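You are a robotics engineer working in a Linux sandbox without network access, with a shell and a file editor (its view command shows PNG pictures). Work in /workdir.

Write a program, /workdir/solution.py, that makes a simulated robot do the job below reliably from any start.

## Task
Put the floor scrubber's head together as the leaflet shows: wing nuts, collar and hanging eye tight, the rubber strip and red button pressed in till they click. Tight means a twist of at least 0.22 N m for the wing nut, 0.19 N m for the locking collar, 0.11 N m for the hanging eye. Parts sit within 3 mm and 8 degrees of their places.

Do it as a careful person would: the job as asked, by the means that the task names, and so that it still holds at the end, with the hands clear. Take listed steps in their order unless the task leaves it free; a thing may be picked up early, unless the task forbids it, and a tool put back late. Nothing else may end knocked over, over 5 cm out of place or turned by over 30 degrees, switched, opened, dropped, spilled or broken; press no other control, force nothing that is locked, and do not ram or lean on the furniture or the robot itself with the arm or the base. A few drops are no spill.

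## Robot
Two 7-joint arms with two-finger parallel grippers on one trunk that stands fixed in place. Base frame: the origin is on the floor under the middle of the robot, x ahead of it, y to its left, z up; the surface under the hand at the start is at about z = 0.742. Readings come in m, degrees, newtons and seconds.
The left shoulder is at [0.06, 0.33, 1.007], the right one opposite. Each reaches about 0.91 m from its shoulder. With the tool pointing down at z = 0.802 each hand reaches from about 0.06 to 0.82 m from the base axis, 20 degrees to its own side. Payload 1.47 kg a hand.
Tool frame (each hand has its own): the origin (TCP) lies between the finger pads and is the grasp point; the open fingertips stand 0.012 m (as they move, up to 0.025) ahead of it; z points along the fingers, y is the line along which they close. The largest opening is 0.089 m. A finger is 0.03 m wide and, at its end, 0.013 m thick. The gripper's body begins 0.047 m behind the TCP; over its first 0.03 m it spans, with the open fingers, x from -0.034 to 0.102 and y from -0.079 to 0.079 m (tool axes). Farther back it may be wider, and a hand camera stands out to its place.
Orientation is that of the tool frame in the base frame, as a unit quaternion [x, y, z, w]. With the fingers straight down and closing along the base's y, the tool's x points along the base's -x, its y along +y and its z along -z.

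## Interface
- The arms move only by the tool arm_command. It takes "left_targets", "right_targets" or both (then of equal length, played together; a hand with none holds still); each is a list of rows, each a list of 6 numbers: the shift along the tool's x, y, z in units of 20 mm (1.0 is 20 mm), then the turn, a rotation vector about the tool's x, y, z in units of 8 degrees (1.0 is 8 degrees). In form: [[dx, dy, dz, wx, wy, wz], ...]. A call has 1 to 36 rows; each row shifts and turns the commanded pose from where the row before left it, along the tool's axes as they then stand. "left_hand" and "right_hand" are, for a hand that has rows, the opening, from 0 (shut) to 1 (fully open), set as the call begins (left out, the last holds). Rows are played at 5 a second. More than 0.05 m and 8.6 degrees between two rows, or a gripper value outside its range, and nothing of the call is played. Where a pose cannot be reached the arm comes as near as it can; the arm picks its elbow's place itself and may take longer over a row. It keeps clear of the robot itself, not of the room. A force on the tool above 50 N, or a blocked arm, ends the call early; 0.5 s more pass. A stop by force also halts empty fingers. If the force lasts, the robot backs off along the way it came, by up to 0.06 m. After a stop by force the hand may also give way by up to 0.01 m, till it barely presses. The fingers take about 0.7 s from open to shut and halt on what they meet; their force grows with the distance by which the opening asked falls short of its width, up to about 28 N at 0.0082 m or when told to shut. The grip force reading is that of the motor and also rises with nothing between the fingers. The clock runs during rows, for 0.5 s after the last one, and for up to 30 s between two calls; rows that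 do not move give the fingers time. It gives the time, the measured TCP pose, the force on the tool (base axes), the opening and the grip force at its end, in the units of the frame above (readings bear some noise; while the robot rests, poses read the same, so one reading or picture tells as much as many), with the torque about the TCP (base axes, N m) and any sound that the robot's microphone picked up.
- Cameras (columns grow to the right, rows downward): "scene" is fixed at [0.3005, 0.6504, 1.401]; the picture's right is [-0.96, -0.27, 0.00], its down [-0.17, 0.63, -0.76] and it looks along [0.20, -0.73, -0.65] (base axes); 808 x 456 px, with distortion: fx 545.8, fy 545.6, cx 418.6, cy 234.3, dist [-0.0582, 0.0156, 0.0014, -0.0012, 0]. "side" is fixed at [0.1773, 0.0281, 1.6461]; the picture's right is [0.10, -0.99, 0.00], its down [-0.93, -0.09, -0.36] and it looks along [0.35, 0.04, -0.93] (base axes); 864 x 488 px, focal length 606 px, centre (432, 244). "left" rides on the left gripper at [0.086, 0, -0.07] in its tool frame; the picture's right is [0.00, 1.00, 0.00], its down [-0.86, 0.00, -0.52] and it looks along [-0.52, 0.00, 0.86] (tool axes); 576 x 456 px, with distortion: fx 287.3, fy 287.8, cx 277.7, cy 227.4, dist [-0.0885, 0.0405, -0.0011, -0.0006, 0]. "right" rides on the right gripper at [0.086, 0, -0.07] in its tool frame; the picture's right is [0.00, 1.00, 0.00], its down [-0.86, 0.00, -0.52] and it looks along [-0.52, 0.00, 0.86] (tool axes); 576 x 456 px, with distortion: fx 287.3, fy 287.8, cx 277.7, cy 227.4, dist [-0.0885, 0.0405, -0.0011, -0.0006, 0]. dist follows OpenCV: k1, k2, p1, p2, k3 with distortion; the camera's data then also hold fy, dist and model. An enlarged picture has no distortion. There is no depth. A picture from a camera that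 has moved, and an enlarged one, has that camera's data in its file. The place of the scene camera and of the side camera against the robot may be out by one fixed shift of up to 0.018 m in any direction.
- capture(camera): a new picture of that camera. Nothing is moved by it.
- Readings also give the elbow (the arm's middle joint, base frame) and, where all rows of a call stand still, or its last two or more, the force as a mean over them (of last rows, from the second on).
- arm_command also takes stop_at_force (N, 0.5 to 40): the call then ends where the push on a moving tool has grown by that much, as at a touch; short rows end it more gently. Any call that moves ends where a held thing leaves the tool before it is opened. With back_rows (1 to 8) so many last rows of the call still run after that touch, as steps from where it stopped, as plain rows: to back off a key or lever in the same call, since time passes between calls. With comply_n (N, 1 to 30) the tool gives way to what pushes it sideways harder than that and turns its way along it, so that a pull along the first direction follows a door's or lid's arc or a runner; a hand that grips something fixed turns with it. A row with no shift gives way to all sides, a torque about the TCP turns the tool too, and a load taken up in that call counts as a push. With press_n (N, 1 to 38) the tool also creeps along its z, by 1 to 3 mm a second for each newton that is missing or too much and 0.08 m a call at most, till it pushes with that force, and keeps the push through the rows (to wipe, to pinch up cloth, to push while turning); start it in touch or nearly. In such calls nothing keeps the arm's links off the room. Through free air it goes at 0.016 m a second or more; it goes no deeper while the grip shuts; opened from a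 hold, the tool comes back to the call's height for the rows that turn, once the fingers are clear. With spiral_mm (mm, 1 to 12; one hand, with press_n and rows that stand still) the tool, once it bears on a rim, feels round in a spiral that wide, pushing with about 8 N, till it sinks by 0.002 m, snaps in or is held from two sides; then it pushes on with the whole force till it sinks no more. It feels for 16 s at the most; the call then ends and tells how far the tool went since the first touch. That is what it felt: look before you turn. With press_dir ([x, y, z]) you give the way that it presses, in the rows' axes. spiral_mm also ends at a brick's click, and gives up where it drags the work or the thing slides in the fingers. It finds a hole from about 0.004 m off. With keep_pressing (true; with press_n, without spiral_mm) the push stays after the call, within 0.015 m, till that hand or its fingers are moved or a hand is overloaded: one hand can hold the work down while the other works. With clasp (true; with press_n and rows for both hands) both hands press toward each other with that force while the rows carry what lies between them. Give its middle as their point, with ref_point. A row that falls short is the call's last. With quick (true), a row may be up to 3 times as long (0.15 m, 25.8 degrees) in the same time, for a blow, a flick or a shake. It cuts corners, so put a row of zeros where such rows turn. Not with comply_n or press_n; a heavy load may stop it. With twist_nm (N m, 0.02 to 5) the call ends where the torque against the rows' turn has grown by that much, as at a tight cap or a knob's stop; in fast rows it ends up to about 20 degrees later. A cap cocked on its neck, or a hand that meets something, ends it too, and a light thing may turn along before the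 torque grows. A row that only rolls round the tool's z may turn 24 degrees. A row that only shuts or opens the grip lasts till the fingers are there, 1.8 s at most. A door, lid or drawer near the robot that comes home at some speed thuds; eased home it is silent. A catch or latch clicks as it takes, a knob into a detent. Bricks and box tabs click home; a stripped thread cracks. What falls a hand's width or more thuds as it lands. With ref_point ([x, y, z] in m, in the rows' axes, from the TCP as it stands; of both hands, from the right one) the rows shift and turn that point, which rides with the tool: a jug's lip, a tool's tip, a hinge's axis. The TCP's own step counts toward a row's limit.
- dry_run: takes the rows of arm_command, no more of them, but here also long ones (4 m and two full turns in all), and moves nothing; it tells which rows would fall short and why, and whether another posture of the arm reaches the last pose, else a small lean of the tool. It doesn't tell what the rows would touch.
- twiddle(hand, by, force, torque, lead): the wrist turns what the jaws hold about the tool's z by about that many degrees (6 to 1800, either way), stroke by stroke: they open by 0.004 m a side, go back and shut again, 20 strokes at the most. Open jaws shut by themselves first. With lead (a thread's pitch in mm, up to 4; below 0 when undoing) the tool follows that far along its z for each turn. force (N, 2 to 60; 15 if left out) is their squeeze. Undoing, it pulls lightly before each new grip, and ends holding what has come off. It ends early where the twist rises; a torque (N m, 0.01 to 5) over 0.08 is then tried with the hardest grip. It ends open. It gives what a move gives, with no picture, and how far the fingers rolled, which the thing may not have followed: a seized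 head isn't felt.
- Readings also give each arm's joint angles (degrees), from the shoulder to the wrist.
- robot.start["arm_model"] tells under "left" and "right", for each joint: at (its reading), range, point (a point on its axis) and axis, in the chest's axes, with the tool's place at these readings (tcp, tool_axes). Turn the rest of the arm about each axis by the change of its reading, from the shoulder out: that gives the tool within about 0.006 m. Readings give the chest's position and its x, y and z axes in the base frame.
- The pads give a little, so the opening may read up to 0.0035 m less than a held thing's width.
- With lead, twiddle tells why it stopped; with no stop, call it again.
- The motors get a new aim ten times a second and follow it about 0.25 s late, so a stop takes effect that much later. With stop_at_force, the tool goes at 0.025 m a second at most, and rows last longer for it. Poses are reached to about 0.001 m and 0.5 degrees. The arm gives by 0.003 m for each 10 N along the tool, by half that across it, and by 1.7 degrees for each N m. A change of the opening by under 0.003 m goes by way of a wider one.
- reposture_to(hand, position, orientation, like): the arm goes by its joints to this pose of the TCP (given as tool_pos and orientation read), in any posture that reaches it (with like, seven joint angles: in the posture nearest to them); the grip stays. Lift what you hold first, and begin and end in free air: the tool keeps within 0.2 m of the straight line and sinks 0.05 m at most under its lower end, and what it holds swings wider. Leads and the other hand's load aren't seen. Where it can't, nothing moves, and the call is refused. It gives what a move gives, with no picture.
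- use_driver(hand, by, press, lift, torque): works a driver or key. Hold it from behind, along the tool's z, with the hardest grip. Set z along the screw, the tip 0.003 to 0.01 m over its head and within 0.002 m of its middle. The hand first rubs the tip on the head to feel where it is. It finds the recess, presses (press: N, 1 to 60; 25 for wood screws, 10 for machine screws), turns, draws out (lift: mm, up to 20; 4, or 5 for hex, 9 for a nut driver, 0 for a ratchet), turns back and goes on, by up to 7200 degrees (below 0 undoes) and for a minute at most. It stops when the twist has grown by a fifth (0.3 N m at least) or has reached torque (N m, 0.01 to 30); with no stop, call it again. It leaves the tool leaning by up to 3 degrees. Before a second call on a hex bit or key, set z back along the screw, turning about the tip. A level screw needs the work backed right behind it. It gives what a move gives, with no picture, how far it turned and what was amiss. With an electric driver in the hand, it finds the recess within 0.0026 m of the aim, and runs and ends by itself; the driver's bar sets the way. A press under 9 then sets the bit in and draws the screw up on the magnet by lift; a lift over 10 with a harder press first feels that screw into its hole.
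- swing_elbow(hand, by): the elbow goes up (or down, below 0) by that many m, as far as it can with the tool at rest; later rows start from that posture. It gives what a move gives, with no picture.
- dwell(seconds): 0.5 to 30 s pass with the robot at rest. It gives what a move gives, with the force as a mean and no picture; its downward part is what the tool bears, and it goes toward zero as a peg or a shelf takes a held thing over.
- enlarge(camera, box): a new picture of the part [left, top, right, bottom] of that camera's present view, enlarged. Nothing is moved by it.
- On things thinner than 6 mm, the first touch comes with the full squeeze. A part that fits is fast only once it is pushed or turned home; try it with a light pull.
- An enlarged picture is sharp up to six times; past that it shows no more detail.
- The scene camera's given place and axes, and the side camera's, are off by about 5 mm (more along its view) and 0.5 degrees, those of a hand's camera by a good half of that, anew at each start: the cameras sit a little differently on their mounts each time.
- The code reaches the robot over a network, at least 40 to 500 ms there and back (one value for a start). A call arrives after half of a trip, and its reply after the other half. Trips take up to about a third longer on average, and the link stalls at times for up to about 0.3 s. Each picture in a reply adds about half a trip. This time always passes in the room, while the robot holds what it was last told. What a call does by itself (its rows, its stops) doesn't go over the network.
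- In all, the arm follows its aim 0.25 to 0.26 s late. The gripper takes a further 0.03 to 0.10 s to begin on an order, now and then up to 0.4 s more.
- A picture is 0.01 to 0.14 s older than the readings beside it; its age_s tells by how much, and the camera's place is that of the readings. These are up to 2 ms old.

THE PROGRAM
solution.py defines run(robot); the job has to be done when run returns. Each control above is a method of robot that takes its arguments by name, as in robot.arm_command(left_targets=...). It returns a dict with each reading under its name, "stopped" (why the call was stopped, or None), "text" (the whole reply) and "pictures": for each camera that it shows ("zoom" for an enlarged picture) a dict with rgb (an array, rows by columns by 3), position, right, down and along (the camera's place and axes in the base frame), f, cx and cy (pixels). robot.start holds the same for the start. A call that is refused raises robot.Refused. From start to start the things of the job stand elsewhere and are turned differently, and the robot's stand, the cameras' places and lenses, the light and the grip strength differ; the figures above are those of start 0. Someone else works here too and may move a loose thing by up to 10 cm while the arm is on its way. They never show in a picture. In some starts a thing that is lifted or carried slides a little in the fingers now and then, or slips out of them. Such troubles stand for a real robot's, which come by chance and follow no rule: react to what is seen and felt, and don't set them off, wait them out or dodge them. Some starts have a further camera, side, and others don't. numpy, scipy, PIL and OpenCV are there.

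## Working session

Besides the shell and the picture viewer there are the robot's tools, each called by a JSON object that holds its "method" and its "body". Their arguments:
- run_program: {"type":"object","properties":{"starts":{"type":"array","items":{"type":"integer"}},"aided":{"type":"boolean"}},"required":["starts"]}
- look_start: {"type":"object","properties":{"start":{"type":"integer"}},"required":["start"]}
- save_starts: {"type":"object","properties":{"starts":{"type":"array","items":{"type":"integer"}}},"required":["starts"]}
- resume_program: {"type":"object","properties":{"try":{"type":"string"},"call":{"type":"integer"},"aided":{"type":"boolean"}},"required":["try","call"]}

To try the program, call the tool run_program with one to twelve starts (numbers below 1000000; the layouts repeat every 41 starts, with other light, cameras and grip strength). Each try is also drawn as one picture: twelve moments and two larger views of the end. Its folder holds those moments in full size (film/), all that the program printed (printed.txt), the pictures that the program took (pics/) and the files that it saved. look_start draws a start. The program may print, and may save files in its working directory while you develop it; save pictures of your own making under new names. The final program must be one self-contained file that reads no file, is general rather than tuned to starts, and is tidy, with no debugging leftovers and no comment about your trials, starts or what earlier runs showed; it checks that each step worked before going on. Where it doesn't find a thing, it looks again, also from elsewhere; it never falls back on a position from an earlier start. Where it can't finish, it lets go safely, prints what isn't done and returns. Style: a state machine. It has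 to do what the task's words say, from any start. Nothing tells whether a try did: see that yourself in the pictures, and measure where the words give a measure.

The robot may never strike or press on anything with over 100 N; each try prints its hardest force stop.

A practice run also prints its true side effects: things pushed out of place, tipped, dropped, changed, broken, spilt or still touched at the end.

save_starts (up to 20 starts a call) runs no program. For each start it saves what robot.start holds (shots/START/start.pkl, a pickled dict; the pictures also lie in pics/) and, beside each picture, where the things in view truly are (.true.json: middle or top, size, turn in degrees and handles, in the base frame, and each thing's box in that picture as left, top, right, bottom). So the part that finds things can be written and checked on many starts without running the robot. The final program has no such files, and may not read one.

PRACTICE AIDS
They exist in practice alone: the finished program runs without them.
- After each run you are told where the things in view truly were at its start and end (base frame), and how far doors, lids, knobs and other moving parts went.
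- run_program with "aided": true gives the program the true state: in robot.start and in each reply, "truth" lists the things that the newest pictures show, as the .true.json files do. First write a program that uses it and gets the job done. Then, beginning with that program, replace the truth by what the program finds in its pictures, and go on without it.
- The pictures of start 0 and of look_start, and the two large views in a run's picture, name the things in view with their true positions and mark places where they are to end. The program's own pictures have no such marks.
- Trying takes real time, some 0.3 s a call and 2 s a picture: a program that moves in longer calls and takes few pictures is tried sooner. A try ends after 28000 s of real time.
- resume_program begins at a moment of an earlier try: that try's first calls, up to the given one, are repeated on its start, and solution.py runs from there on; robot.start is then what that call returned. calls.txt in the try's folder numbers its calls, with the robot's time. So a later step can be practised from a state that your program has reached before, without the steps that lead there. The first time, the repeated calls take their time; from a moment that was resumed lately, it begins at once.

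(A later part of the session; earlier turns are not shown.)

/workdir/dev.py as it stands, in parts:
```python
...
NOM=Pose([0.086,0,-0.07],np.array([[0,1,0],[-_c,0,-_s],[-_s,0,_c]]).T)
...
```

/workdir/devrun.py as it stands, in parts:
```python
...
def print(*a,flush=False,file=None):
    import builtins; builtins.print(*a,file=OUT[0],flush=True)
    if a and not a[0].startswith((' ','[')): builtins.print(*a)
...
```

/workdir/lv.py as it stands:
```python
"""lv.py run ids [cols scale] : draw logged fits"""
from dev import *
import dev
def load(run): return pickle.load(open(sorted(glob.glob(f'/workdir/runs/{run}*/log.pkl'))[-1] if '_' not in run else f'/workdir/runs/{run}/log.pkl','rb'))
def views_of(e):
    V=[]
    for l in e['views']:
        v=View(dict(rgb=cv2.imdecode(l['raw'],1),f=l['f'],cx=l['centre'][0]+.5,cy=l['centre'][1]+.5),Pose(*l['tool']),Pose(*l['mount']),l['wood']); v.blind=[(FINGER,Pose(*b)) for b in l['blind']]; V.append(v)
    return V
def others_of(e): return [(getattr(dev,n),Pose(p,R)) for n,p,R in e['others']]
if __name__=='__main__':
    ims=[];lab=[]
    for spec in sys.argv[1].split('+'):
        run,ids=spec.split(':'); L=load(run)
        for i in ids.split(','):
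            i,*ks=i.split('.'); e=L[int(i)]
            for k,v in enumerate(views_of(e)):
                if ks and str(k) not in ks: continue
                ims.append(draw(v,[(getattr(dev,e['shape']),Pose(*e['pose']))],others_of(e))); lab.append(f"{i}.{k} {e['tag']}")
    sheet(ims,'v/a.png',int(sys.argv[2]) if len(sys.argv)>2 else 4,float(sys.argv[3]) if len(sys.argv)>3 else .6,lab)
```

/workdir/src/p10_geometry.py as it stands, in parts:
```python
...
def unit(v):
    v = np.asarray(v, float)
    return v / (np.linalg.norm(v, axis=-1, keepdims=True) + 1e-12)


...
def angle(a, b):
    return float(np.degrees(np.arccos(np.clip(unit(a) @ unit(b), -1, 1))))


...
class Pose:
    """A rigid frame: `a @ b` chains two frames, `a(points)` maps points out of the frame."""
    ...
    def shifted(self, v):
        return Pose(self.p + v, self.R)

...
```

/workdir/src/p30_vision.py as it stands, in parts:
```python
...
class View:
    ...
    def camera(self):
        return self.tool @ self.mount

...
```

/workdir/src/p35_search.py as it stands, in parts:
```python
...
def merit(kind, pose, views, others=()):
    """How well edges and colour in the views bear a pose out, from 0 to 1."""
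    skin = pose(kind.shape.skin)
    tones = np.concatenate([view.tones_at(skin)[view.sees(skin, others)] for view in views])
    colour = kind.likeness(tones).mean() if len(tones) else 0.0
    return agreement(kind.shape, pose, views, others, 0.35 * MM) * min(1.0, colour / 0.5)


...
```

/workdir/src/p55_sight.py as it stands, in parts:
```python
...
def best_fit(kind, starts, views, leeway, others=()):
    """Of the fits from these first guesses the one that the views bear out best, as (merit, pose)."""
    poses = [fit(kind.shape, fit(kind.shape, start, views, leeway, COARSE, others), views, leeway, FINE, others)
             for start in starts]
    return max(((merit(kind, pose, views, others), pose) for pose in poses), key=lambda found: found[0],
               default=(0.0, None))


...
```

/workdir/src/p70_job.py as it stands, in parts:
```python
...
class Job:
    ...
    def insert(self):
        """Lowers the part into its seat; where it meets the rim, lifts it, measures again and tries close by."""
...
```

```bash
cd /workdir && grep -h "mount \|CALIB" runs/029_start*/dev.txt; sed -n 1,16p runs/029_start29/dev.txt | cut -c1-150; python lv.py 029_start4:12,16,41+029_start29:0.0,1.0,2.0 4 0.75
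```

```text
[39s real 53 sim 30 c29] CALIBRATE socket plate
      mount d[ 0.64 -1.85 -5.63] r[0.18 0.14 0.11] [0.53, 0.73, 0.49, 0.6, 0.78, 0.59] 3
      mount d[-0.79  1.91 -2.35] r[-0.12  0.36  0.18] [0.61, 0.47, 0.58, 0.6, 0.61, 0.49] 7
      !! left arm_command stopped in row 11 (left hand): the torque grew by the amount asked; the commanded pose is now the measured one []
      !! right arm_command stopped in row 9 (right hand): the torque grew by the amount asked; the commanded pose is now the measured one []
      !! left arm_command stopped in row 22 (left hand): the torque grew by the amount asked; the commanded pose is now the measured one []
      !! left arm_command stopped in row 9 (left hand): the torque grew by the amount asked; the commanded pose is now the measured one []
[38s real 48 sim 29 c29] CALIBRATE socket plate
      mount d[-4.12 -1.42  6.17] r[-0.16  0.08 -0.03] [0.66, 0.56, 0.64, 0.31, 0.75, 0.64] 3
[103s real 117 sim 74 c67] CALIBRATE socket plate
      mount d[-3.65 -0.76  6.1 ] r[ 0.03 -0.07  0.12] [0.65, 0.41, 0.72, 0.63, 0.76, 0.68] 7
      mount d[-0.04 -1.83  6.88] r[-0.09 -0.14 -0.16] [0.69, 0.6, 0.68, 0.55, 0.57, 0.65] 11
      !! left arm_command stopped in row 9 (left hand): the torque grew by the amount asked; the commanded pose is now the measured one []
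[42s real 53 sim 31 c29] CALIBRATE socket plate
      mount d[ 1.57  0.3  -5.45] r[ 0.01  0.   -0.06] [0.58, 0.43, 0.69, 0.36, 0.71, 0.45] 3
      mount d[-2.93  1.64 -0.99] r[0.2  0.24 0.01] [0.57, 0.26, 0.67, 0.53, 0.67, 0.63] 7
      !! right arm_command stopped in row 4 (right hand): the torque grew by the amount asked; the commanded pose is now the measured one []
      !! left arm_command stopped in row 2 (left hand): the torque grew by the amount asked; the commanded pose is now the measured one []
      !! left arm_command stopped in row 22 (left hand): the torque grew by the amount asked; the commanded pose is now the measured one []
      !! right arm_command stopped in row 3 (right hand): the torque grew by the amount asked; the commanded pose is now the measured one []
[38s real 51 sim 29 c29] CALIBRATE socket plate
      mount d[-0.08 -2.85  1.88] r[-0.15 -0.11 -0.13] [0.61, 0.47, 0.63, 0.32, 0.7, 0.64] 3
      mount d[ 1.7  -2.52  0.12] r[0.03 0.34 0.16] [0.68, 0.4, 0.62, 0.66, 0.69, 0.5] 7
      !! left arm_command stopped in row 10 (left hand): the torque grew by the amount asked; the commanded pose is now the measured one []
      !! right arm_command stopped in row 3 (right hand): the torque grew by the amount asked; the commanded pose is now the measured one []
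      !! left arm_command stopped in row 23 (left hand): the torque grew by the amount asked; the commanded pose is now the measured one []
      !! left arm_command stopped in row 9 (left hand): the torque grew by the amount asked; the commanded pose is now the measured one []
      reposture_to left [ 61.4 -26.1 -23.2] [-17.2  11.   -4.1]
      reposture_to right [ 83.4 -16.3 -50.7] [-19.3  11.1  -1.7]
[8s real 3 sim 3 c2] SURVEY socket plate
[38s real 48 sim 29 c29] CALIBRATE socket plate
      BLOCK #0 q0.26 moved [0.82 4.14] 0.35
      BLOCK #1 q0.30 moved [0.79 3.36] 0.37
      BLOCK #2 q0.33 moved [ 6.3  -2.27] 0.29
      mount d[-4.12 -1.42  6.17] r[-0.16  0.08 -0.03] [0.66, 0.56, 0.64, 0.31, 0.75, 0.64] 3
      left j [-16.2  11.4  -5.3  90.8   1.2  78.1  -0.9] p [ 560.5  520.1 1040.8] aimgap 0.6 F [0.  0.  0.2]
      right j [35.6 47.6 -6.4 59.2  5.  73.5 88.7] p [633.4  30.4 895.8] aimgap 0.3 F [-0.5  0.6  0.9]
socket plate, calibrate: the views of the block do not agree
[63s real 64 sim 42 c38] RECOVER socket plate
[66s real 65 sim 44 c40] SURVEY socket plate
      reposture_to right [ -2.8  11.6 -20.5] [-16.3  11.   -5.1]
[103s real 117 sim 74 c67] CALIBRATE socket plate
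      BLOCK #4 q0.19 moved [2.4  0.71] -0.24
```

View /workdir/v/a.png

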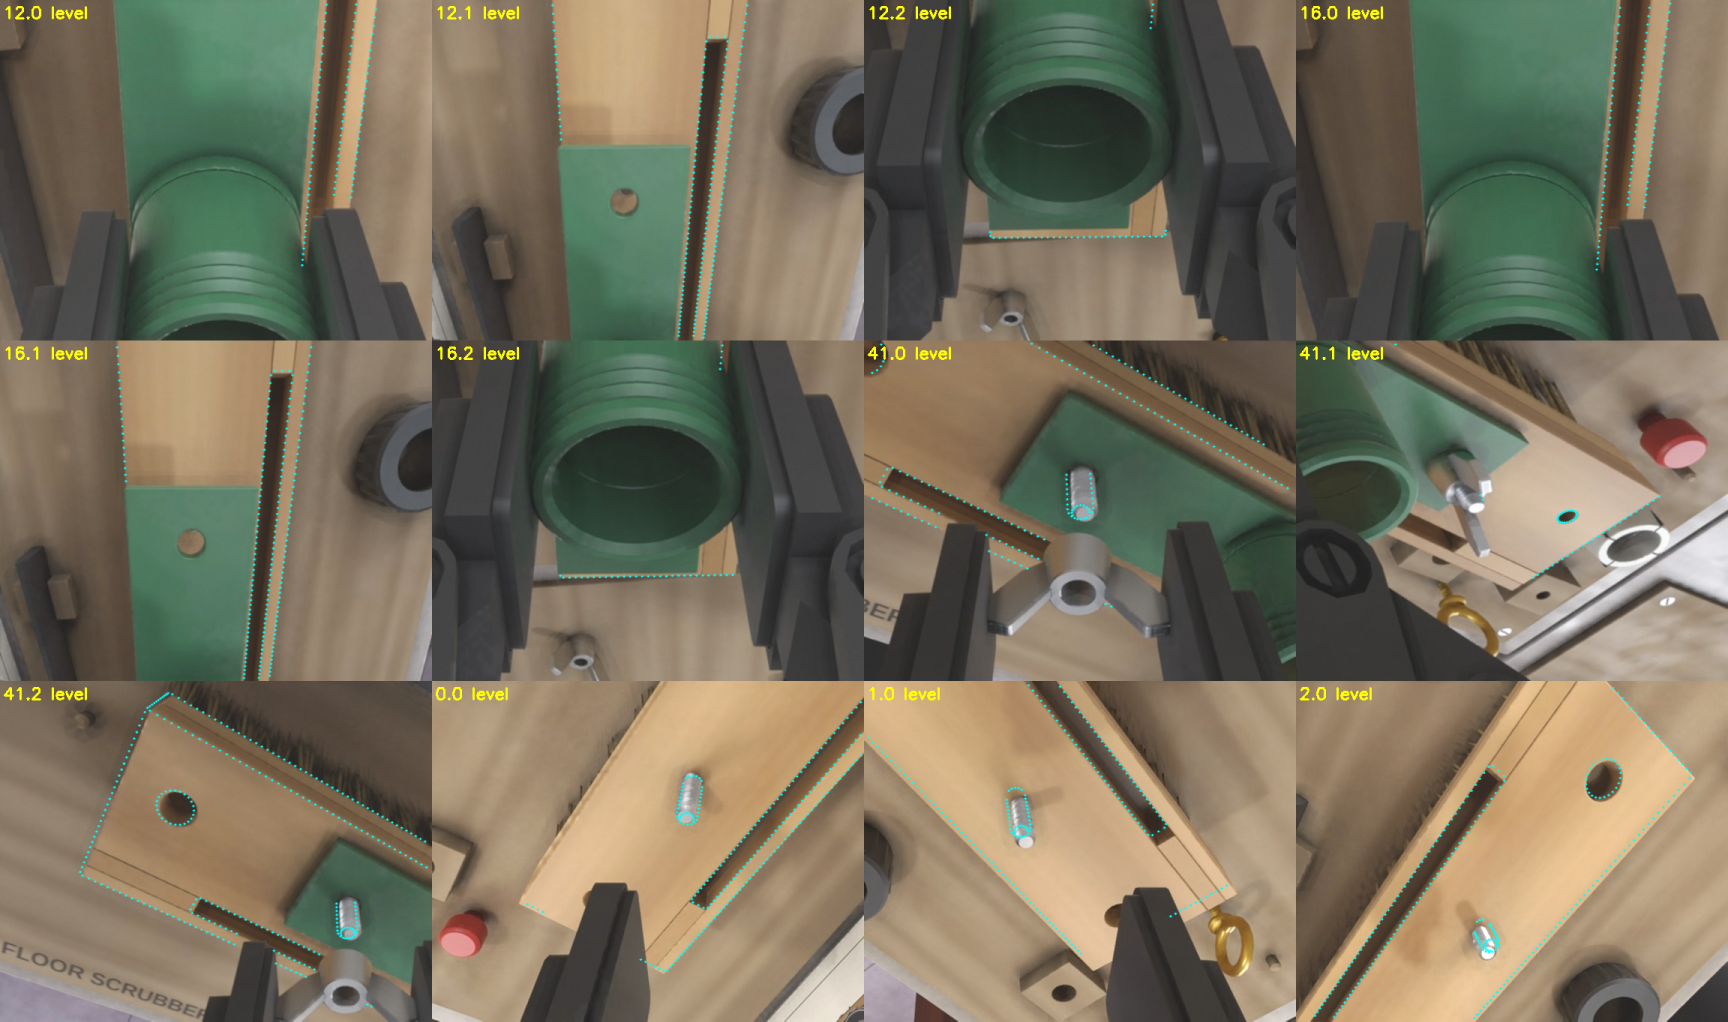

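```bash
cd /workdir && cat > /tmp/t9.py <<'EOF'
import sys; sys.path.insert(0,'/workdir')
from lv import *
run=sys.argv[1]; L=load(run)
for i,e in enumerate(L):
    if e['tag']=='level' and e['shape']=='BLOCK' and i>7:
        V=views_of(e); O=others_of(e); p=Pose(*e['pose'])
        q0=merit(BLOCK_KIND,p,V,O)
        starts=[p.shifted(f*MM*unit(p.p-V[0].camera.p)) for f in(-3,0,3)]
        q,r=best_fit(BLOCK_KIND,starts,V,ASKEW,O); d=p.inv@r
        m=NOM.inv@V[0].mount
        print(i,'t%.0f'%e['t'],'cam%.1f'%(m.p[0]*1000),'q%.2f -> %.2f'%(q0,q),d.p*1000,Rotation.from_matrix(d.R).as_rotvec(degrees=True),'tool',V[0].tool.p*1000,'lean %.0f'%angle(V[0].tool.axis,-Z))
EOF
python /tmp/t9.py 029_start4
```

```text
12 t162 cam-2.9 q0.27 -> 0.56 [ 0.49  0.02 -0.03] [-0.12  0.13  0.02] tool [692.2  32.4 875.5] lean 0
16 t284 cam-2.9 q0.26 -> 0.56 [ 0.64  0.05 -0.18] [-0.07  0.12  0.03] tool [692.9  34.3 878.2] lean 1
20 t409 cam-2.9 q0.68 -> 0.70 [-0.26  0.32 -0.58] [-0.04 -0.04 -0.  ] tool [691.9  33.4 875.4] lean 1
22 t429 cam-2.9 q0.54 -> 0.47 [-0.19 -0.04  0.45] [-0.13  0.13  0.01] tool [667.1  53.6 892.9] lean 15
23 t435 cam-2.9 q0.71 -> 0.74 [-0.06  0.   -0.08] [ 0.21 -0.09 -0.02] tool [661.4  34.9 893.7] lean 15
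27 t473 cam1.6 q0.63 -> 0.64 [-0.16  0.22 -0.57] [ 0.44 -0.01  0.  ] tool [684.1 -26.3 861.5] lean 8
29 t485 cam1.6 q0.71 -> 0.77 [ 0.02  0.09 -0.24] [0.01 0.05 0.02] tool [659.2 -33.3 888.7] lean 15
30 t492 cam1.6 q0.66 -> 0.66 [-0.29 -0.07 -0.35] [ 0.   -0.08  0.  ] tool [673.4 -46.2 890.9] lean 15
32 t508 cam-2.9 q0.69 -> 0.71 [ 0.01  0.01 -0.09] [-0.01  0.03 -0.  ] tool [694.2 155.5 828.5] lean 50
33 t519 cam1.6 q0.79 -> 0.80 [-0.13 -0.    0.02] [-0.01 -0.08 -0.01] tool [687.5 -27.  873.5] lean 0
34 t664 cam1.6 q0.57 -> 0.77 [-0.21  0.22 -0.67] [0.02 0.04 0.01] tool [661.  -39.7 880.6] lean 15
35 t670 cam1.6 q0.54 -> 0.69 [-0.28 -0.19 -0.45] [-0.02 -0.07  0.01] tool [679.  -44.2 884.5] lean 15
41 t798 cam-2.9 q0.23 -> 0.71 [-1.04  0.16 -0.26] [ 0.33 -0.14 -0.13] tool [695.1  95.8 863.4] lean 1
45 t919 cam-2.9 q0.58 -> 0.55 [ 0.34  0.62 -1.08] [ 0.37 -0.27 -0.18] tool [691.7  95.6 864.5] lean 1
47 t934 cam-2.9 q0.64 -> 0.72 [-0.04  0.19 -0.31] [-0.09 -0.16 -0.09] tool [685.8  99.4 892.1] lean 0
48 t939 cam-2.9 q0.73 -> 0.75 [0.11 0.09 0.42] [-0.12  0.28 -0.05] tool [683.3 110.3 890.5] lean 15
50 t955 cam1.6 q0.56 -> 0.57 [-0.09 -0.01  0.05] [-0.05 -0.23 -0.03] tool [675.6 -88.9 829.2] lean 40
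51 t966 cam-2.9 q0.68 -> 0.73 [0.28 0.02 0.02] [-0.18  0.19 -0.05] tool [695.7  94.3 873.3] lean 0
52 t1120 cam-2.9 q0.62 -> 0.70 [ 0.06  0.28 -0.55] [ 0.24 -0.07 -0.05] tool [683.2  94.3 886.7] lean 0
53 t1126 cam-2.9 q0.70 -> 0.74 [ 0.1  -0.01  0.23] [ 0.04 -0.24  0.  ] tool [674.2  87.1 883.9] lean 15
57 t1162 cam1.6 q0.71 -> 0.72 [-0.04 -0.05  0.11] [-0.01 -0.05 -0.02] tool [686.2  30.1 889.8] lean 16
59 t1173 cam1.6 q0.62 -> 0.77 [-0.07  0.14 -0.51] [0.09 0.09 0.03] tool [667.9  19.2 911.6] lean 15
60 t1179 cam1.6 q0.51 -> 0.51 [-0.55 -0.02  0.34] [-0.02 -0.06  0.  ] tool [673.2  35.7 915.8] lean 15
64 t1215 cam-2.9 q0.52 -> 0.70 [ 0.16  0.21 -0.4 ] [ 0.04 -0.06 -0.03] tool [688.9  34.1 892.5] lean 8
66 t1226 cam-2.9 q0.75 -> 0.76 [ 0.04  0.04 -0.14] [-0.05  0.04  0.01] tool [661.   48.2 924.1] lean 15
67 t1232 cam-2.9 q0.61 -> 0.59 [-0.1  0.   0.2] [ 0.02 -0.15  0.01] tool [670.1  30.4 927.4] lean 15
69 t1245 cam1.6 q0.60 -> 0.60 [-0.03 -0.01  0.04] [-0.04 -0.19 -0.02] tool [676.1 -86.6 830.3] lean 50
70 t1256 cam-2.9 q0.63 -> 0.65 [0.04 0.03 0.2 ] [ 0.06  0.04 -0.  ] tool [690.9  33.3 905.3] lean 0
71 t1350 cam-2.9 q0.61 -> 0.59 [ 0.23 -0.05  0.76] [ 0.05 -0.3  -0.03] tool [669.2  33.3 917.9] lean 15
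72 t1357 cam-2.9 q0.69 -> 0.73 [-0.07  0.07 -0.28] [ 0.02 -0.   -0.  ] tool [667.3  51.4 915.6] lean 15
76 t1390 cam1.6 q0.59 -> 0.53 [-0.2   1.18 -1.42] [ 0.36 -0.02  0.17] tool [682.5 -85.9 852.9] lean 0
78 t1400 cam1.6 q0.69 -> 0.66 [-0.1   0.77 -1.25] [ 0.32 -0.06  0.11] tool [670.1 -82.8 884.4] lean 0
79 t1407 cam1.6 q0.65 -> 0.65 [-0.11  0.   -0.02] [-0.02 -0.09 -0.  ] tool [683.4 -96.8 884.7] lean 0
81 t1420 cam-2.9 q0.68 -> 0.71 [-0.01  0.01 -0.04] [-0.06 -0.07 -0.  ] tool [695.5 153.9 827.7] lean 50
82 t1430 cam1.6 q0.64 -> 0.64 [-0.17 -0.   -0.04] [ 0.02 -0.12 -0.03] tool [682.4 -85.4 867.5] lean 0
83 t1516 cam1.6 q0.62 -> 0.63 [-0.28 -0.01 -0.3 ] [-0.02 -0.1  -0.07] tool [680.6 -95.4 879.9] lean 0
84 t1523 cam1.6 q0.61 -> 0.61 [ 0.32  0.33 -0.66] [ 0.28 -0.18 -0.05] tool [671.  -79.9 880.6] lean 0
88 t1554 cam1.6 q0.64 -> 0.64 [-0.07  0.14 -0.28] [ 0.02  0.03 -0.01] tool [700.3 148.6 849.2] lean 24
90 t1574 cam-2.9 q0.65 -> 0.58 [ 0.24  0.95 -1.6 ] [ 0.38 -0.14 -0.19] tool [690.5 153.9 873.9] lean 0
91 t1580 cam-2.9 q0.75 -> 0.76 [-0.09  0.12  0.49] [-0.1   0.14 -0.05] tool [707.6 160.5 874. ] lean 0
93 t1594 cam-2.9 q0.73 -> 0.73 [-0.21 -0.02  0.72] [-0.06  0.15  0.01] tool [705.  162.2 874.5] lean 0
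94 t1600 cam-2.9 q0.70 -> 0.61 [ 0.08  0.57 -1.09] [ 0.51 -0.05 -0.05] tool [689.4 151.1 874.7] lean 0
98 t1641 cam-2.9 q0.59 -> 0.61 [-0.   -0.07 -0.81] [-0.02  0.16  0.04] tool [661.1  -9.3 860. ] lean 2
101 t1669 cam-2.9 q0.50 -> 0.51 [ 0.    0.03 -0.35] [-0.06  0.16  0.01] tool [658.8 -10.8 854.4] lean 2
105 t1735 cam-2.9 q0.38 -> 0.42 [-0.25 -0.02 -0.17] [ 0.13 -0.1   0.05] tool [659.6 -11.1 851.1] lean 4
108 t1759 cam-2.9 q0.37 -> 0.39 [-0.01 -0.01  0.15] [ 0.15 -0.22  0.03] tool [660.7 -11.9 859.1] lean 4
111 t1787 cam-2.9 q0.36 -> 0.39 [-0.3   0.01 -0.41] [0.16 0.23 0.03] tool [663.4  -7.7 865.7] lean 10
114 t1813 cam-2.9 q0.35 -> 0.35 [-0.17  0.   -0.31] [0.1  0.12 0.04] tool [665.1 -11.7 864.2] lean 1
120 t1944 cam-2.9 q0.44 -> 0.46 [ 0.08 -0.   -0.12] [-0.09  0.04 -0.02] tool [668.5  71.  854.7] lean 9
122 t1971 cam-2.9 q0.43 -> 0.43 [-0.02 -0.01  0.37] [-0.04  0.17 -0.01] tool [642.4  61.7 873.8] lean 15
123 t1977 cam-2.9 q0.55 -> 0.55 [-0.24  0.06  0.45] [ 0.04 -0.19  0.03] tool [624.3  55.9 865.9] lean 30
```

```bash
cd /workdir && sed -n '/LOOK rubber/,$p' runs/029_start4/dev.txt | head -24 | cut -c1-190;  python lv.py 029_start4:96,97,99,100 5 0.6
```

```text
[1600s real 2474 sim 1930 c803] LOOK rubber strip
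      part #96 q0.28 [759.97  91.08 744.84] yaw 90.4 tilt 0.8 err[-0.25  1.1   0.84] tt0
[1610s real 2489 sim 1939 c811] PLAN rubber strip
[1610s real 2493 sim 1939 c812] PICK rubber strip
      left cost 9.9 w6.0 point in tool [-5.    0.   20.17] lean 0 picklean 5 spin 106 (180, 4) side 1
      feel 3 free off [0.27 0.35 0.23] F [-0.9 -0.1 -0.2] 
      feel 2.5 free off [-0.93 -0.15  0.62] F [0.5 0.4 0.5] 
      grip w 6.0 ff 27.0
      hand #97 q0.44 d[-2.27 -0.27  3.46] r[ 0.13  1.23 -0.23] err[ 0.24 -1.83 -3.77] tt3
[1629s real 2510 sim 1952 c823] CARRY rubber strip
      BLOCK #98 q0.60 moved [0.73 1.29] -0.33
      hand #99 q0.39 d[0.03 0.21 0.16] r[-0.08 -0.1  -0.11] err[-0.81  1.66 -4.81] tt2
[1641s real 2532 sim 1970 c830] INSERT_STRIP rubber strip
      feel 2 free off [-0.37  0.13 -0.1 ] F [ 0.2 -0.4  0. ] held [ 3.38 -0.78  4.68] yaw 0.1 tilt 11.5
      feel 7 free off [-0.39  0.    0.15] F [0.5 0.5 0.3] held [ -2.42   0.83 -11.25] yaw 0.1 tilt 0.2
      hand #100 q0.47 d[-0.97  1.12  1.27] r[-1.01 14.98 -0.89] err[ -2.24  -0.39 -14.51] tt2
      BLOCK #101 q0.51 moved [-3.6   0.28] -0.15
      hand #102 q0.12 d[ 0.02 -0.05  0.01] r[-0.4   1.14  0.06] err[ -2.82  -1.13 -15.27] tt2
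      left j [ 32.5  57.2  14.2  51.9 -38.9  79.8 -44.3] p [652.3 -20.8 857.9] aimgap 6.7 F [-2.8  0.7  8.3]
      right j [-10.2  11.2 -11.9  91.2   2.1  77.9  -1.3] p [ 559.1 -520.1 1041.2] aimgap 0.8 F [-0.1 -0.1  0.5]
rubber strip, insert_strip: the left hand fell short
[1677s real 2585 sim 2016 c847] RECOVER rubber strip
      feel 3 TOUCH off [-0.38 -0.05  8.47] F [ 0.2 -0.1  0.4] held [ 67.61 -91.55 -38.38] yaw -174.8 tilt 4.2
[1693s real 2599 sim 2030 c853] CHOOSE rubber strip
```

View /workdir/v/a.png

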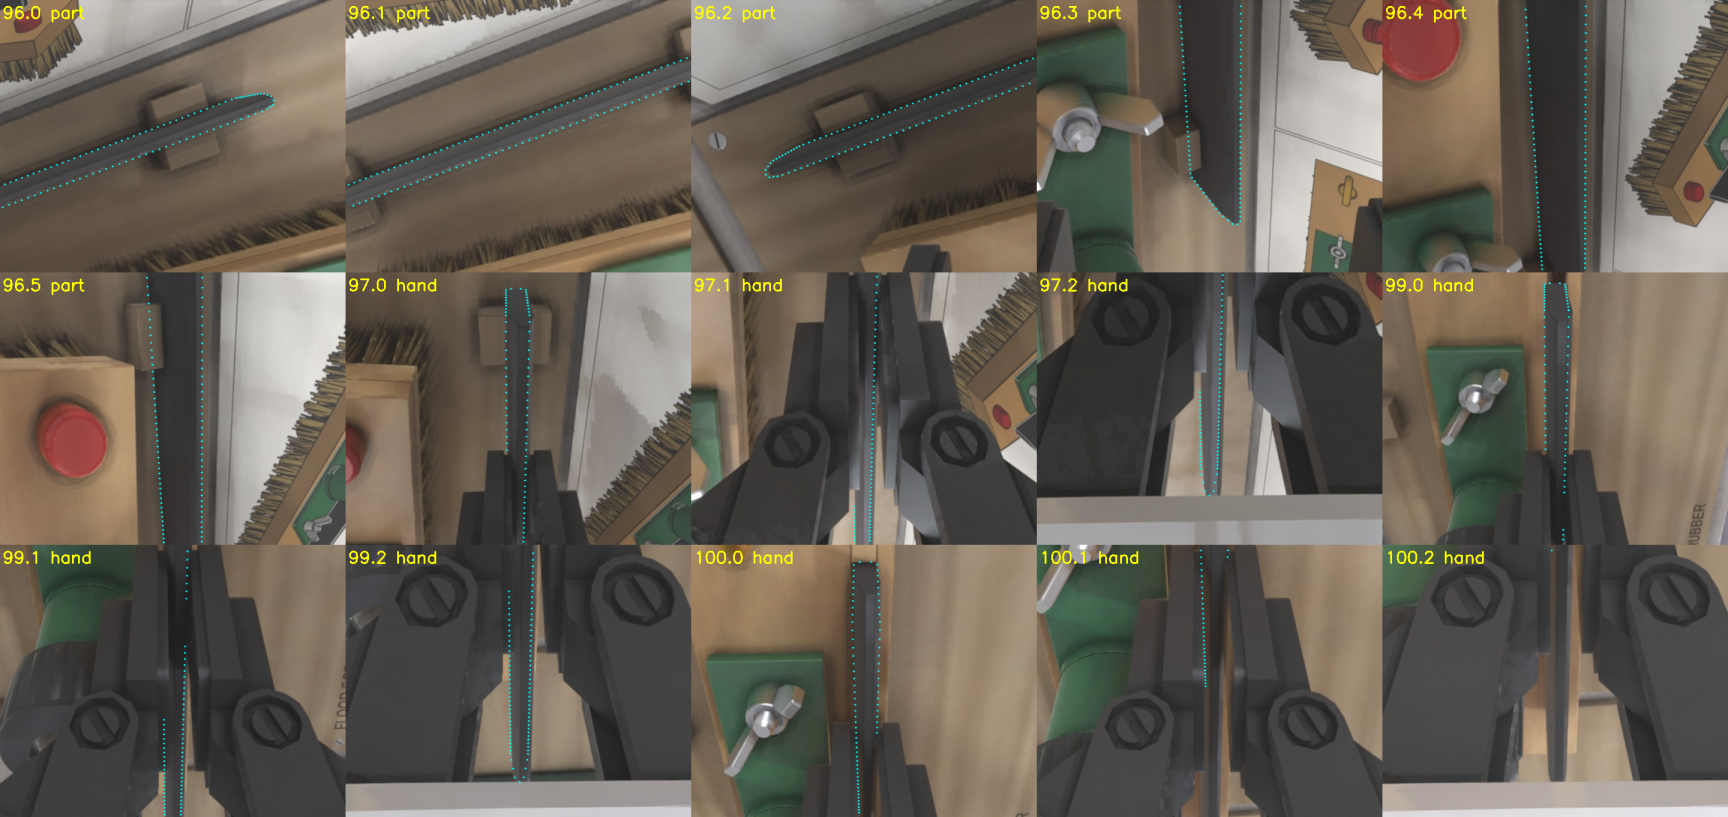

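```bash
cd /workdir && python q.py 029 26 7 | cut -c1-200; sed -n '/LOOK rubber/,$p' runs/029_start26/dev.txt | head -50 | cut -c1-190
```

```text
== 029_start7
[286s c112] SCREW wing nut
    twists 10: [0.213, 0.317, 0.277, 0.37]
[594s c237] SCREW wing nut
    twists 10: [0.32, 0.293, 0.34, 0.387]
[855s c347] CARRY collet
    hand #44 q0.11 d[ 0.09 -0. 0.07] r[-0.03 -1.6 0.02] err[-0.5 -0.58 -5.86] tt12
[960s c395] SCREW locking collar
    twists 5: [0.173, 0.227, 0.27, 0.307]
[1285s c483] SCREW hanging eye
    twists 6: [0.157, 0.187, 0.183, 0.497]
[1545s c553] PICK red button
    right cost 23.6 w17.8 point in tool [-12.5 0. 22.5] lean -16 picklean 47 spin -114 (270, 0) side 0
    left j [-13.6 10.9 -8.3 92. 1.8 77.1 -1.5] p [ 559.1 520.6 1038.1] aimgap 0.7 F [ 0.8 0.9 -0.2]
    right j [ 34.3 47.3 10.9 85.2 -41.1 87.5 147.7] p [517.7 -96. 783.2] aimgap 0.0 F [-0.6 0. -1. ]
    >>> red button, pick: the fingers met something on the way down
[1555s c557] RECOVER red button
[1575s c563] PICK red button
    right cost 22.8 w17.8 point in tool [12.5 0. 22.5] lean 16 picklean 45 spin 66 (90, 0) side 0
[1622s c589] PRESS red button
    snap
[1677s c611] MAKE_ROOM rubber strip
[1716s c635] PICK rubber strip
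    left cost 11.3 w6.0 point in tool [-5. 0. 22.17] lean 8 picklean 8 spin -69 (0, 0) side 1
[1739s c653] INSERT_STRIP rubber strip
    snap
[1769s c661] CHECK rubber strip
    BLOCK #90 q0.29 moved [-3.19 -0.98] 0.57
    left j [23.8 28.8 3.9 87.6 -2.3 63.8 92.6] p [598.9 58.1 908.4] aimgap 0.2 F [ 0.6 0.6 -0.1]
    right j [-13.1 11.3 -8.7 91.4 1.9 77.4 -1.4] p [ 560.7 -520.5 1038.2] aimgap 0.7 F [ 0.6 -0.3 0.8]
    >>> rubber strip, check: the block is not where it was
[1774s c665] RECOVER rubber strip
[1829s c693] CHECK rubber strip
    BLOCK #91 q0.31 moved [-0.63 -0.06] -0.59
[1230s real 1855 sim 1547 c703] FINISH rubber strip
    >>> The scrubber head is put together.
== 029_start26
[91s c49] SORT socket plate
    STRIP #9 q0.31 moved [-0.13 -0.15] -0.26
[166s c49] LOOK socket plate
    part #10 q0.15 [537.2 213.88 764.97] yaw -2.9 tilt 92.7 err[ 1.11 38.13 -2.05] tt0
    left j [ 10.9 11. 5.7 128.9 -1.9 40. -29.2] p [505.1 197.7 826.4] aimgap 0.2 F [ 0.5 -0.1 0. ]
    right j [-18.3 10.8 -2.8 91.7 0.6 77.3 -0.4] p [ 560.2 -519.9 1040.2] aimgap 0.5 F [-0.3 -0.3 -0.5]
    >>> socket plate, look: it is not where it was seen
[195s c55] RECOVER socket plate
[348s c99] CARRY socket plate
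    hand #15 q0.41 d[-0.89 -0.02 0.05] r[0.02 2.18 0.06] err[-0.86 -0.09 0.04] tt1
[403s c129] CARRY wing nut
    hand #22 q0.61 d[0.1 0.03 2.64] r[-1.19 0.3 0.65] err[ 0.19 0.01 -0.01] tt2
[437s c146] SCREW wing nut
    left j [ 15.3 24.7 4. 105.7 -2.2 49.6 66.2] p [587.1 149. 841.9] aimgap 3.6 F [-1.4 0.4 4.7]
    right j [ -3. 43.8 22.8 98. 51.6 45. -121.1] p [610.2 -31.4 793.7] aimgap 0.4 F [-0.8 0.1 0.3]
    >>> wing nut, screw: the fingers did not close on it as expected
[479s c162] RECOVER wing nut
[501s c175] SCREW wing nut
    twists 11: [0.29, 0.307, 0.33, 0.407]
[781s c298] SCREW wing nut
    twists 10: [0.29, 0.307, 0.34, 0.387]
[1242s c452] SCREW locking collar
    twists 7: [0.257, 0.29, 0.0, 0.303]
[1559s c552] SCREW hanging eye
    twists 5: [0.167, 0.173, 0.18, 0.273]
[1794s c630] INSERT red button
    snap
[1813s c642] LOOK rubber strip
    part #88 q0.29 [660.21 140.71 744.7 ] yaw 89.8 tilt 0.0 err[0.21 0.71 0.7 ] tt0
[1839s c652] PICK rubber strip
    hand #89 q0.39 d[-1.3 -0.12 0.29] r[0.99 1.52 0.1 ] err[-0.48 -0.97 -0.63] tt1
[1885s c673] INSERT_STRIP rubber strip
    hand #92 q0.39 d[ 1.25 0.22 -2.64] r[-3.09 20.65 -0.33] err[-0.29 -5.95 -8.4 ] tt1
    BLOCK #93 q0.66 moved [3.08 0.07] -0.02
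    hand #94 q0.32 d[-0.75 -0.03 1.93] r[-0.18 11.63 -0.3 ] err[ -0.71 -9.68 -16.37] tt1
    !! left arm_command ['left hand out of reach, approached as far as the arm can: row 1 (row 1: the arm is stretched; short by 0.003 m and 0.0 degrees)']
    hand #95 q0.36 d[-2.53 0.47 2.1 ] r[ 1.4 9.28 -2.24] err[ -2. -1.76 -12.2 ] tt2
    hand #96 q0.35 d[ 0.13 -0.39 0.29] r[-0.74 -8.61 1.12] err[-1.91 -0.66 -6.73] tt2
    !! left arm_command ['left hand out of reach, approached as far as the arm can: row 2 (row 2: the arm is stretched; short by 0.003 m and 0.0 degrees)']
    hand #97 q0.45 d[ 0.48 -0.67 1.3 ] r[-0.55 -4.87 1.72] err[-0.84 0.71 -2.96] tt3
    hand #98 q0.42 d[-1.8 -0.49 -4.48] r[ 1.29 2.27 -0.53] err[ 0.73 -0.02 0.11] tt3
    !! left arm_command ['left hand out of reach, approached as far as the arm can: row 1 (row 1: the arm is stretched; short by 0.003 m and 0.0 degrees)']
    hand #99 q0.49 d[-1.15 -0.32 -1.25] r[ 1.16 -1.03 0.27] err[ 0.32 -0.17 0.39] tt3
    left j [ 48.7 65. -31.6 42.6 2.3 93.5 -57.3] p [623.5 35.1 851.8] aimgap 0.6 F [ 0.2 0.1 -0.2]
    right j [ -9.4 11.2 -12.9 91.7 2.7 77.2 -2. ] p [ 560.2 -520.2 1039.5] aimgap 0.5 F [-0.6 1.4 -0.4]
    >>> rubber strip, insert_strip: it does not go in
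    4 touches
[2083s c728] RECOVER rubber strip
    left j [ 49.5 62.2 -31.9 44.6 1.6 94.3 -57.8] p [618.9 37.4 872.1] aimgap 0.2 F [ 0.3 -0.2 -0.9]
    right j [ -9.4 11.2 -12.9 91.7 2.7 77.2 -2. ] p [ 560.2 -520.2 1039.5] aimgap 0.5 F [ 0.5 0. -0.2]
    >>> rubber strip, recover: the left hand has no clear way
[2085s c729] RECOVER rubber strip
[2152s c764] SORT rubber strip
    STRIP #101 q0.30 moved [-0. -0.55] -0.12
[2179s c776] PICK rubber strip
    hand #103 q0.45 d[-1.99 -0.99 6.01] r[ 1.25 -1.08 0.14] err[-1.35 -2.45 -5.05] tt3
[2207s c790] CARRY rubber strip
    hand #105 q0.44 d[-0.67 0.02 1.49] r[0.05 2.4 0.05] err[ 0.36 2.53 -8.67] tt2
[2227s c797] INSERT_STRIP rubber strip
    hand #106 q0.40 d[0.27 0.29 0.67] r[-1.32 14.15 0.78] err[ 1.39 -0.84 -16.61] tt2
    hand #108 q0.35 d[ 1.73 0.25 -3.47] r[ 0.9 -2.76 -0.42] err[ 1.16 -2.15 -11.45] tt2
    hand #109 q0.11 d[ 0.02 -0.28 0.03] r[ 0.06 -0.9 -0.73] err[ -0.71 0.41 -18.36] tt11
[2330s c832] PRESS rubber strip
    snap
[1507s real 2349 sim 1955 c844] FINISH rubber strip
    >>> The scrubber head is put together.
[1158s real 1813 sim 1496 c642] LOOK rubber strip
      part #88 q0.29 [660.21 140.71 744.7 ] yaw 89.8 tilt 0.0 err[0.21 0.71 0.7 ] tt0
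[1174s real 1834 sim 1511 c651] PLAN rubber strip
[1174s real 1839 sim 1511 c652] PICK rubber strip
      left cost 5.6 w6.0 point in tool [-5.    0.   20.17] lean 0 picklean 0 spin 104 (180, 0) side 1
      reposture_to left [-2.2 44.9 43.8] [15.5 39.1  4.1]
      feel 3 free off [ 0.31  0.56 -0.71] F [ 0.8  0.3 -0.8] 
      feel 2.5 free off [ 0.01  0.56 -0.11] F [ 0.5 -0.1 -0.3] 
      grip w 5.7 ff 22.4
      hand #89 q0.39 d[-1.3  -0.12  0.29] r[0.99 1.52 0.1 ] err[-0.48 -0.97 -0.63] tt1
[1203s real 1866 sim 1535 c666] CARRY rubber strip
      BLOCK #90 q0.71 moved [ 0.16 -0.51] 0.11
      hand #91 q0.34 d[ 0.16 -0.02 -0.15] r[-0.03 -0.86  0.06] err[-0.17  0.42 -0.19] tt1
[1213s real 1885 sim 1552 c673] INSERT_STRIP rubber strip
      feel 2 TOUCH off [-0.59 -0.43  3.37] F [-0.9  0.  -0.7] held [ 2.89 -0.73  8.19] yaw -0.2 tilt 11.3
      feel 7 free off [ 0.8  -0.2   3.67] F [-0.4  0.   4.4] held [-2.74 -0.9  -7.83] yaw -0.0 tilt 0.4
      hand #92 q0.39 d[ 1.25  0.22 -2.64] r[-3.09 20.65 -0.33] err[-0.29 -5.95 -8.4 ] tt1
      BLOCK #93 q0.66 moved [3.08 0.07] -0.02
      hand #94 q0.32 d[-0.75 -0.03  1.93] r[-0.18 11.63 -0.3 ] err[ -0.71  -9.68 -16.37] tt1
      feel 2 TOUCH off [ 0.55  0.32 11.78] F [-0.1 -0.1 -0.6] held [ 3.53 -1.97 16.46] yaw 0.3 tilt 11.9
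      !! left arm_command  ['left hand out of reach, approached as far as the arm can: row 1 (row 1: the arm is stretched; short by 0.003 m and 0.0 degrees)']
      feel 7 TOUCH off [-0.98  0.3   2.51] F [ 0.1 -0.9  0.8] held [-2.2   1.5  -9.04] yaw 0.3 tilt 0.2
      hand #95 q0.36 d[-2.53  0.47  2.1 ] r[ 1.4   9.28 -2.24] err[ -2.    -1.76 -12.2 ] tt2
      hand #96 q0.35 d[ 0.13 -0.39  0.29] r[-0.74 -8.61  1.12] err[-1.91 -0.66 -6.73] tt2
      feel 2 TOUCH off [-0.08  0.24  2.74] F [ 0.  -0.1 -0.8] held [ 3.68 -1.2   7.72] yaw -0.1 tilt 11.4
      !! left arm_command  ['left hand out of reach, approached as far as the arm can: row 2 (row 2: the arm is stretched; short by 0.003 m and 0.0 degrees)']
      feel 7 free off [-0.86 -0.59  2.81] F [ 1.7 -0.6  3.9] held [-3.08  1.12 -8.74] yaw 0.0 tilt 0.1
      hand #97 q0.45 d[ 0.48 -0.67  1.3 ] r[-0.55 -4.87  1.72] err[-0.84  0.71 -2.96] tt3
      hand #98 q0.42 d[-1.8  -0.49 -4.48] r[ 1.29  2.27 -0.53] err[ 0.73 -0.02  0.11] tt3
      feel 2 TOUCH off [-0.08 -0.25  5.93] F [0.  0.3 0.4] held [ 2.86 -1.26 10.37] yaw -0.2 tilt 11.2
      !! left arm_command  ['left hand out of reach, approached as far as the arm can: row 1 (row 1: the arm is stretched; short by 0.003 m and 0.0 degrees)']
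      feel 7 TOUCH off [-0.2  -0.43  5.89] F [-0.3  0.7  0.9] held [-2.43 -0.47 -4.95] yaw -0.7 tilt 0.8
      hand #99 q0.49 d[-1.15 -0.32 -1.25] r[ 1.16 -1.03  0.27] err[ 0.32 -0.17  0.39] tt3
      hand #100 q0.52 d[ 0.06  0.07 -0.03] r[ 0.08 -0.07 -0.32] err[ 0.65 -0.34  0.51] tt2
      left j [ 48.7  65.  -31.6  42.6   2.3  93.5 -57.3] p [623.5  35.1 851.8] aimgap 0.6 F [ 0.2  0.1 -0.2]
      right j [ -9.4  11.2 -12.9  91.7   2.7  77.2  -2. ] p [ 560.2 -520.2 1039.5] aimgap 0.5 F [-0.6  1.4 -0.4]
rubber strip, insert_strip: it does not go in
[1305s real 2083 sim 1729 c728] RECOVER rubber strip
      left j [ 49.5  62.2 -31.9  44.6   1.6  94.3 -57.8] p [618.9  37.4 872.1] aimgap 0.2 F [ 0.3 -0.2 -0.9]
      right j [ -9.4  11.2 -12.9  91.7   2.7  77.2  -2. ] p [ 560.2 -520.2 1039.5] aimgap 0.5 F [ 0.5  0.  -0.2]
rubber strip, recover: the left hand has no clear way
[1307s real 2085 sim 1731 c729] RECOVER rubber strip
      feel 3 free off [-0.84 -0.73  0.19] F [ 0.1  0.1 -0.4] held [ 48.68 -41.4  -46.34] yaw 176.4 tilt 0.4
      feel 2 TOUCH off [-0.98 -0.83  5.59] F [-0.3 -0.2 -1.4] held [ 48.59 -41.3  -47.44] yaw 176.4 tilt 0.4
[1323s real 2107 sim 1752 c736] SURVEY rubber strip
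      reposture_to left [ 36.1  34.2 -51.8] [-8.9 26.  15.1]
[1363s real 2152 sim 1790 c764] SORT rubber strip
      STRIP #101 q0.30 moved [-0.   -0.55] -0.12
      rubber strip [661.24 139.76 744.  ] yaw 89.6 tilt 0.0 err[ 1.24 -0.24  0.  ] tt0
[1363s real 2152 sim 1790 c764] CHOOSE rubber strip
```

```bash
cd /workdir && sed -n '/LOOK collet/,/LOOK locking/p' runs/029_start7/dev.txt | cut -c1-190; sed -n '/PICK wing nut/,/RECOVER/p' runs/029_start26/dev.txt | head -30 | cut -c1-190; grep -h -A14 "SCREW hanging" runs/029_start{4,7}/dev.txt | grep twist; grep -h -A18 "SCREW locking" runs/029_start4/dev.txt | grep twist; python lv.py 029_start7:41,42,44,90.0,90.1,90.2+029_start26:10+029_start29:33 5 0.6; grep -n "part #3[34]" runs/029_start29/dev.txt
```

```text
[592s real 832 sim 651 c333] LOOK collet
      reposture_to right [ 6.1 38.9 43.7] [26.5 32.9  5.9]
      part #41 q0.80 [ 562.78 -175.64  743.02] yaw 0.4 tilt 13.8 err[-0.22 -0.1   0.08] tt14
[609s real 842 sim 659 c339] PLAN collet
[609s real 844 sim 659 c340] PICK collet
      right cost 2.1 w30.4 point in tool [ 0.    0.   21.65] lean 0 picklean 14 spin 74 (270, 0) side 0
      feel 3 free off [-0.02  0.08 -0.27] F [ 0.2 -0.9 -0.6] 
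      feel 2.5 free off [-0.23  0.08  0.43] F [ 0.   0.1 -0.4] 
      grip w 29.7 ff 28.0
      hand #42 q0.58 d[-0.15  0.   -0.13] r[ 0.78  1.08 -0.05] err[0.12 0.22 0.13] tt15
[623s real 855 sim 669 c347] CARRY collet
      BLOCK #43 q0.70 moved [-0.02  0.1 ] -0.07
      hand #44 q0.11 d[ 0.09 -0.    0.07] r[-0.03 -1.6   0.02] err[-0.5  -0.58 -5.86] tt12
[629s real 871 sim 682 c352] INSERT collet
      feel 2 TOUCH off [ 0.17 -0.19  1.18] F [ 0.3 -0.4  0.1] held [-0.09 -0.1  35.98] yaw 0.0 tilt 0.3
[639s real 881 sim 693 c356] CHECK collet
      BLOCK #45 q0.75 moved [ 0.26 -0.23] 0.07
      BLOCK #46 q0.62 moved [-0.08  0.04] -0.11
      seated #47 q0.79 [-0.21  0.76 32.04] yaw 45.0 tilt 0.0 err[0.12 0.36 0.39] tt0
[647s real 895 sim 703 c364] CHOOSE collet
[647s real 895 sim 703 c364] LOOK locking collar
[270s real 394 sim 177 c122] PICK wing nut
      left cost 0.9 w33.8 point in tool [ 0.    0.   16.43] lean 0 picklean 0 spin 68 (0, 0) side 0
      feel 3 free off [0.22 0.16 0.39] F [ 0.9  0.9 -0.2] 
      feel 2.5 free off [0.32 0.16 0.09] F [ 0.7 -0.4  0.6] 
      grip w 33.8 ff 23.0
      hand #20 q0.61 d[-0.09 -0.11  0.  ] r[-0.24  0.49  0.19] err[-0.66 -0.25 -0.37] tt0
[282s real 403 sim 186 c129] CARRY wing nut
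      BLOCK #21 q0.76 moved [-0.11  0.76] 0.02
      hand #22 q0.61 d[0.1  0.03 2.64] r[-1.19  0.3   0.65] err[ 0.19  0.01 -0.01] tt2
[289s real 415 sim 196 c134] INSERT wing nut
      feel 2 TOUCH off [-0.31  0.55  0.25] F [-0.5 -1.4  0.1] held [-0.34  0.58 11.56] yaw -0.1 tilt 0.2
[299s real 424 sim 204 c138] CHECK wing nut
      BLOCK #23 q0.76 moved [-0.13 -0.22] 0.14
      BLOCK #24 q0.73 moved [-0.03 -0.41] -0.14
      seated #25 q0.62 [-0.02  0.18 11.51] yaw 75.5 tilt 0.3 err[ 0.24 -0.37  0.26] tt0
[307s real 437 sim 212 c146] SCREW wing nut
      BLOCK #26 q0.80 moved [0.22 1.06] -0.11
      feel 4 free off [ 0.78  0.5  -0.3 ] F [-0.3 -0.5  0.1] 
      BLOCK #27 q0.52 moved [-0.51 -0.76] 0.23
      feel 4 free off [-0.65  0.51  0.17] F [-0.5  0.3 -0.6] 
      left j [ 15.3  24.7   4.  105.7  -2.2  49.6  66.2] p [587.1 149.  841.9] aimgap 3.6 F [-1.4  0.4  4.7]
      right j [  -3.    43.8   22.8   98.    51.6   45.  -121.1] p [610.2 -31.4 793.7] aimgap 0.4 F [-0.8  0.1  0.3]
      widths [58.2, 12.1, 3.3]
wing nut, screw: the fingers did not close on it as expected
[344s real 479 sim 251 c162] RECOVER wing nut
[538s real 748 sim 501 c274] PICK wing nut
      right cost 4.9 w33.8 point in tool [-5.   -0.   16.43] lean 0 picklean 0 spin 7 (0, 0) side 0
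      feel 3 free off [ 0.19  0.77 -0.16] F [0.1 0.  0.2] 
      feel 2.5 free off [ 0.49  0.97 -0.26] F [ 0.2  0.5 -0.3] 
      grip w 33.8 ff 22.8
      twist -0.113 spin 76 w 4.6 F [-0.5 -1.4  0. ]
      twist 0.127 spin 71 w 4.6 F [-0.2  0.4  0.1]
      twist 0.170 spin 69 w 4.6 F [-0.2 -1.   0. ]
      twist 0.167 spin 66 w 4.6 F [-1.1 -0.2 -1.3]
      twist 0.187 spin 64 w 4.6 F [-1.3 -0.2 -0.8]
      twist 0.450 spin 62 w 5.4 F [-0.7  0.1  0.8]
      twist -0.143 spin 27 w 4.8 F [-1.4 -0.6  0.6]
      twist 0.160 spin 22 w 4.8 F [ 0.4 -0.4  0.2]
      twist 0.157 spin 20 w 4.8 F [-0.3  0.8  0.2]
      twist 0.187 spin 17 w 4.8 F [-0.7 -0.3  0.8]
      twist 0.183 spin 14 w 4.8 F [-0.6 -0.3  0.1]
      twist 0.497 spin 13 w 5.0 F [ 2.8 -1.  -0.9]
      twist -0.133 spin -26 w 38.8 F [-2.7 -1.2  0.8]
      twist 0.243 spin -30 w 38.8 F [-1.  -1.4  0.2]
      twist 0.197 spin -33 w 38.8 F [ 0.4 -0.1  0.5]
      twist 0.233 spin -35 w 38.8 F [ 0.9 -1.   0.3]
      twist 0.257 spin -38 w 38.8 F [0.5 0.2 0.8]
      twist 0.223 spin -41 w 38.8 F [ 1.1 -0.5 -0.6]
      twist 0.293 spin -43 w 38.8 F [ 1.2 -0.6  1. ]
      twist 0.163 spin 138 w 38.6 F [ 0.5  0.7 -0.1]
      twist 0.620 spin 134 w 38.6 F [1.8 0.3 0.8]
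99:      part #33 q0.61 [ 543.14 -229.64  747.11] yaw 34.2 tilt 98.2 err[-0.22  0.53 -0.29] tt97
```

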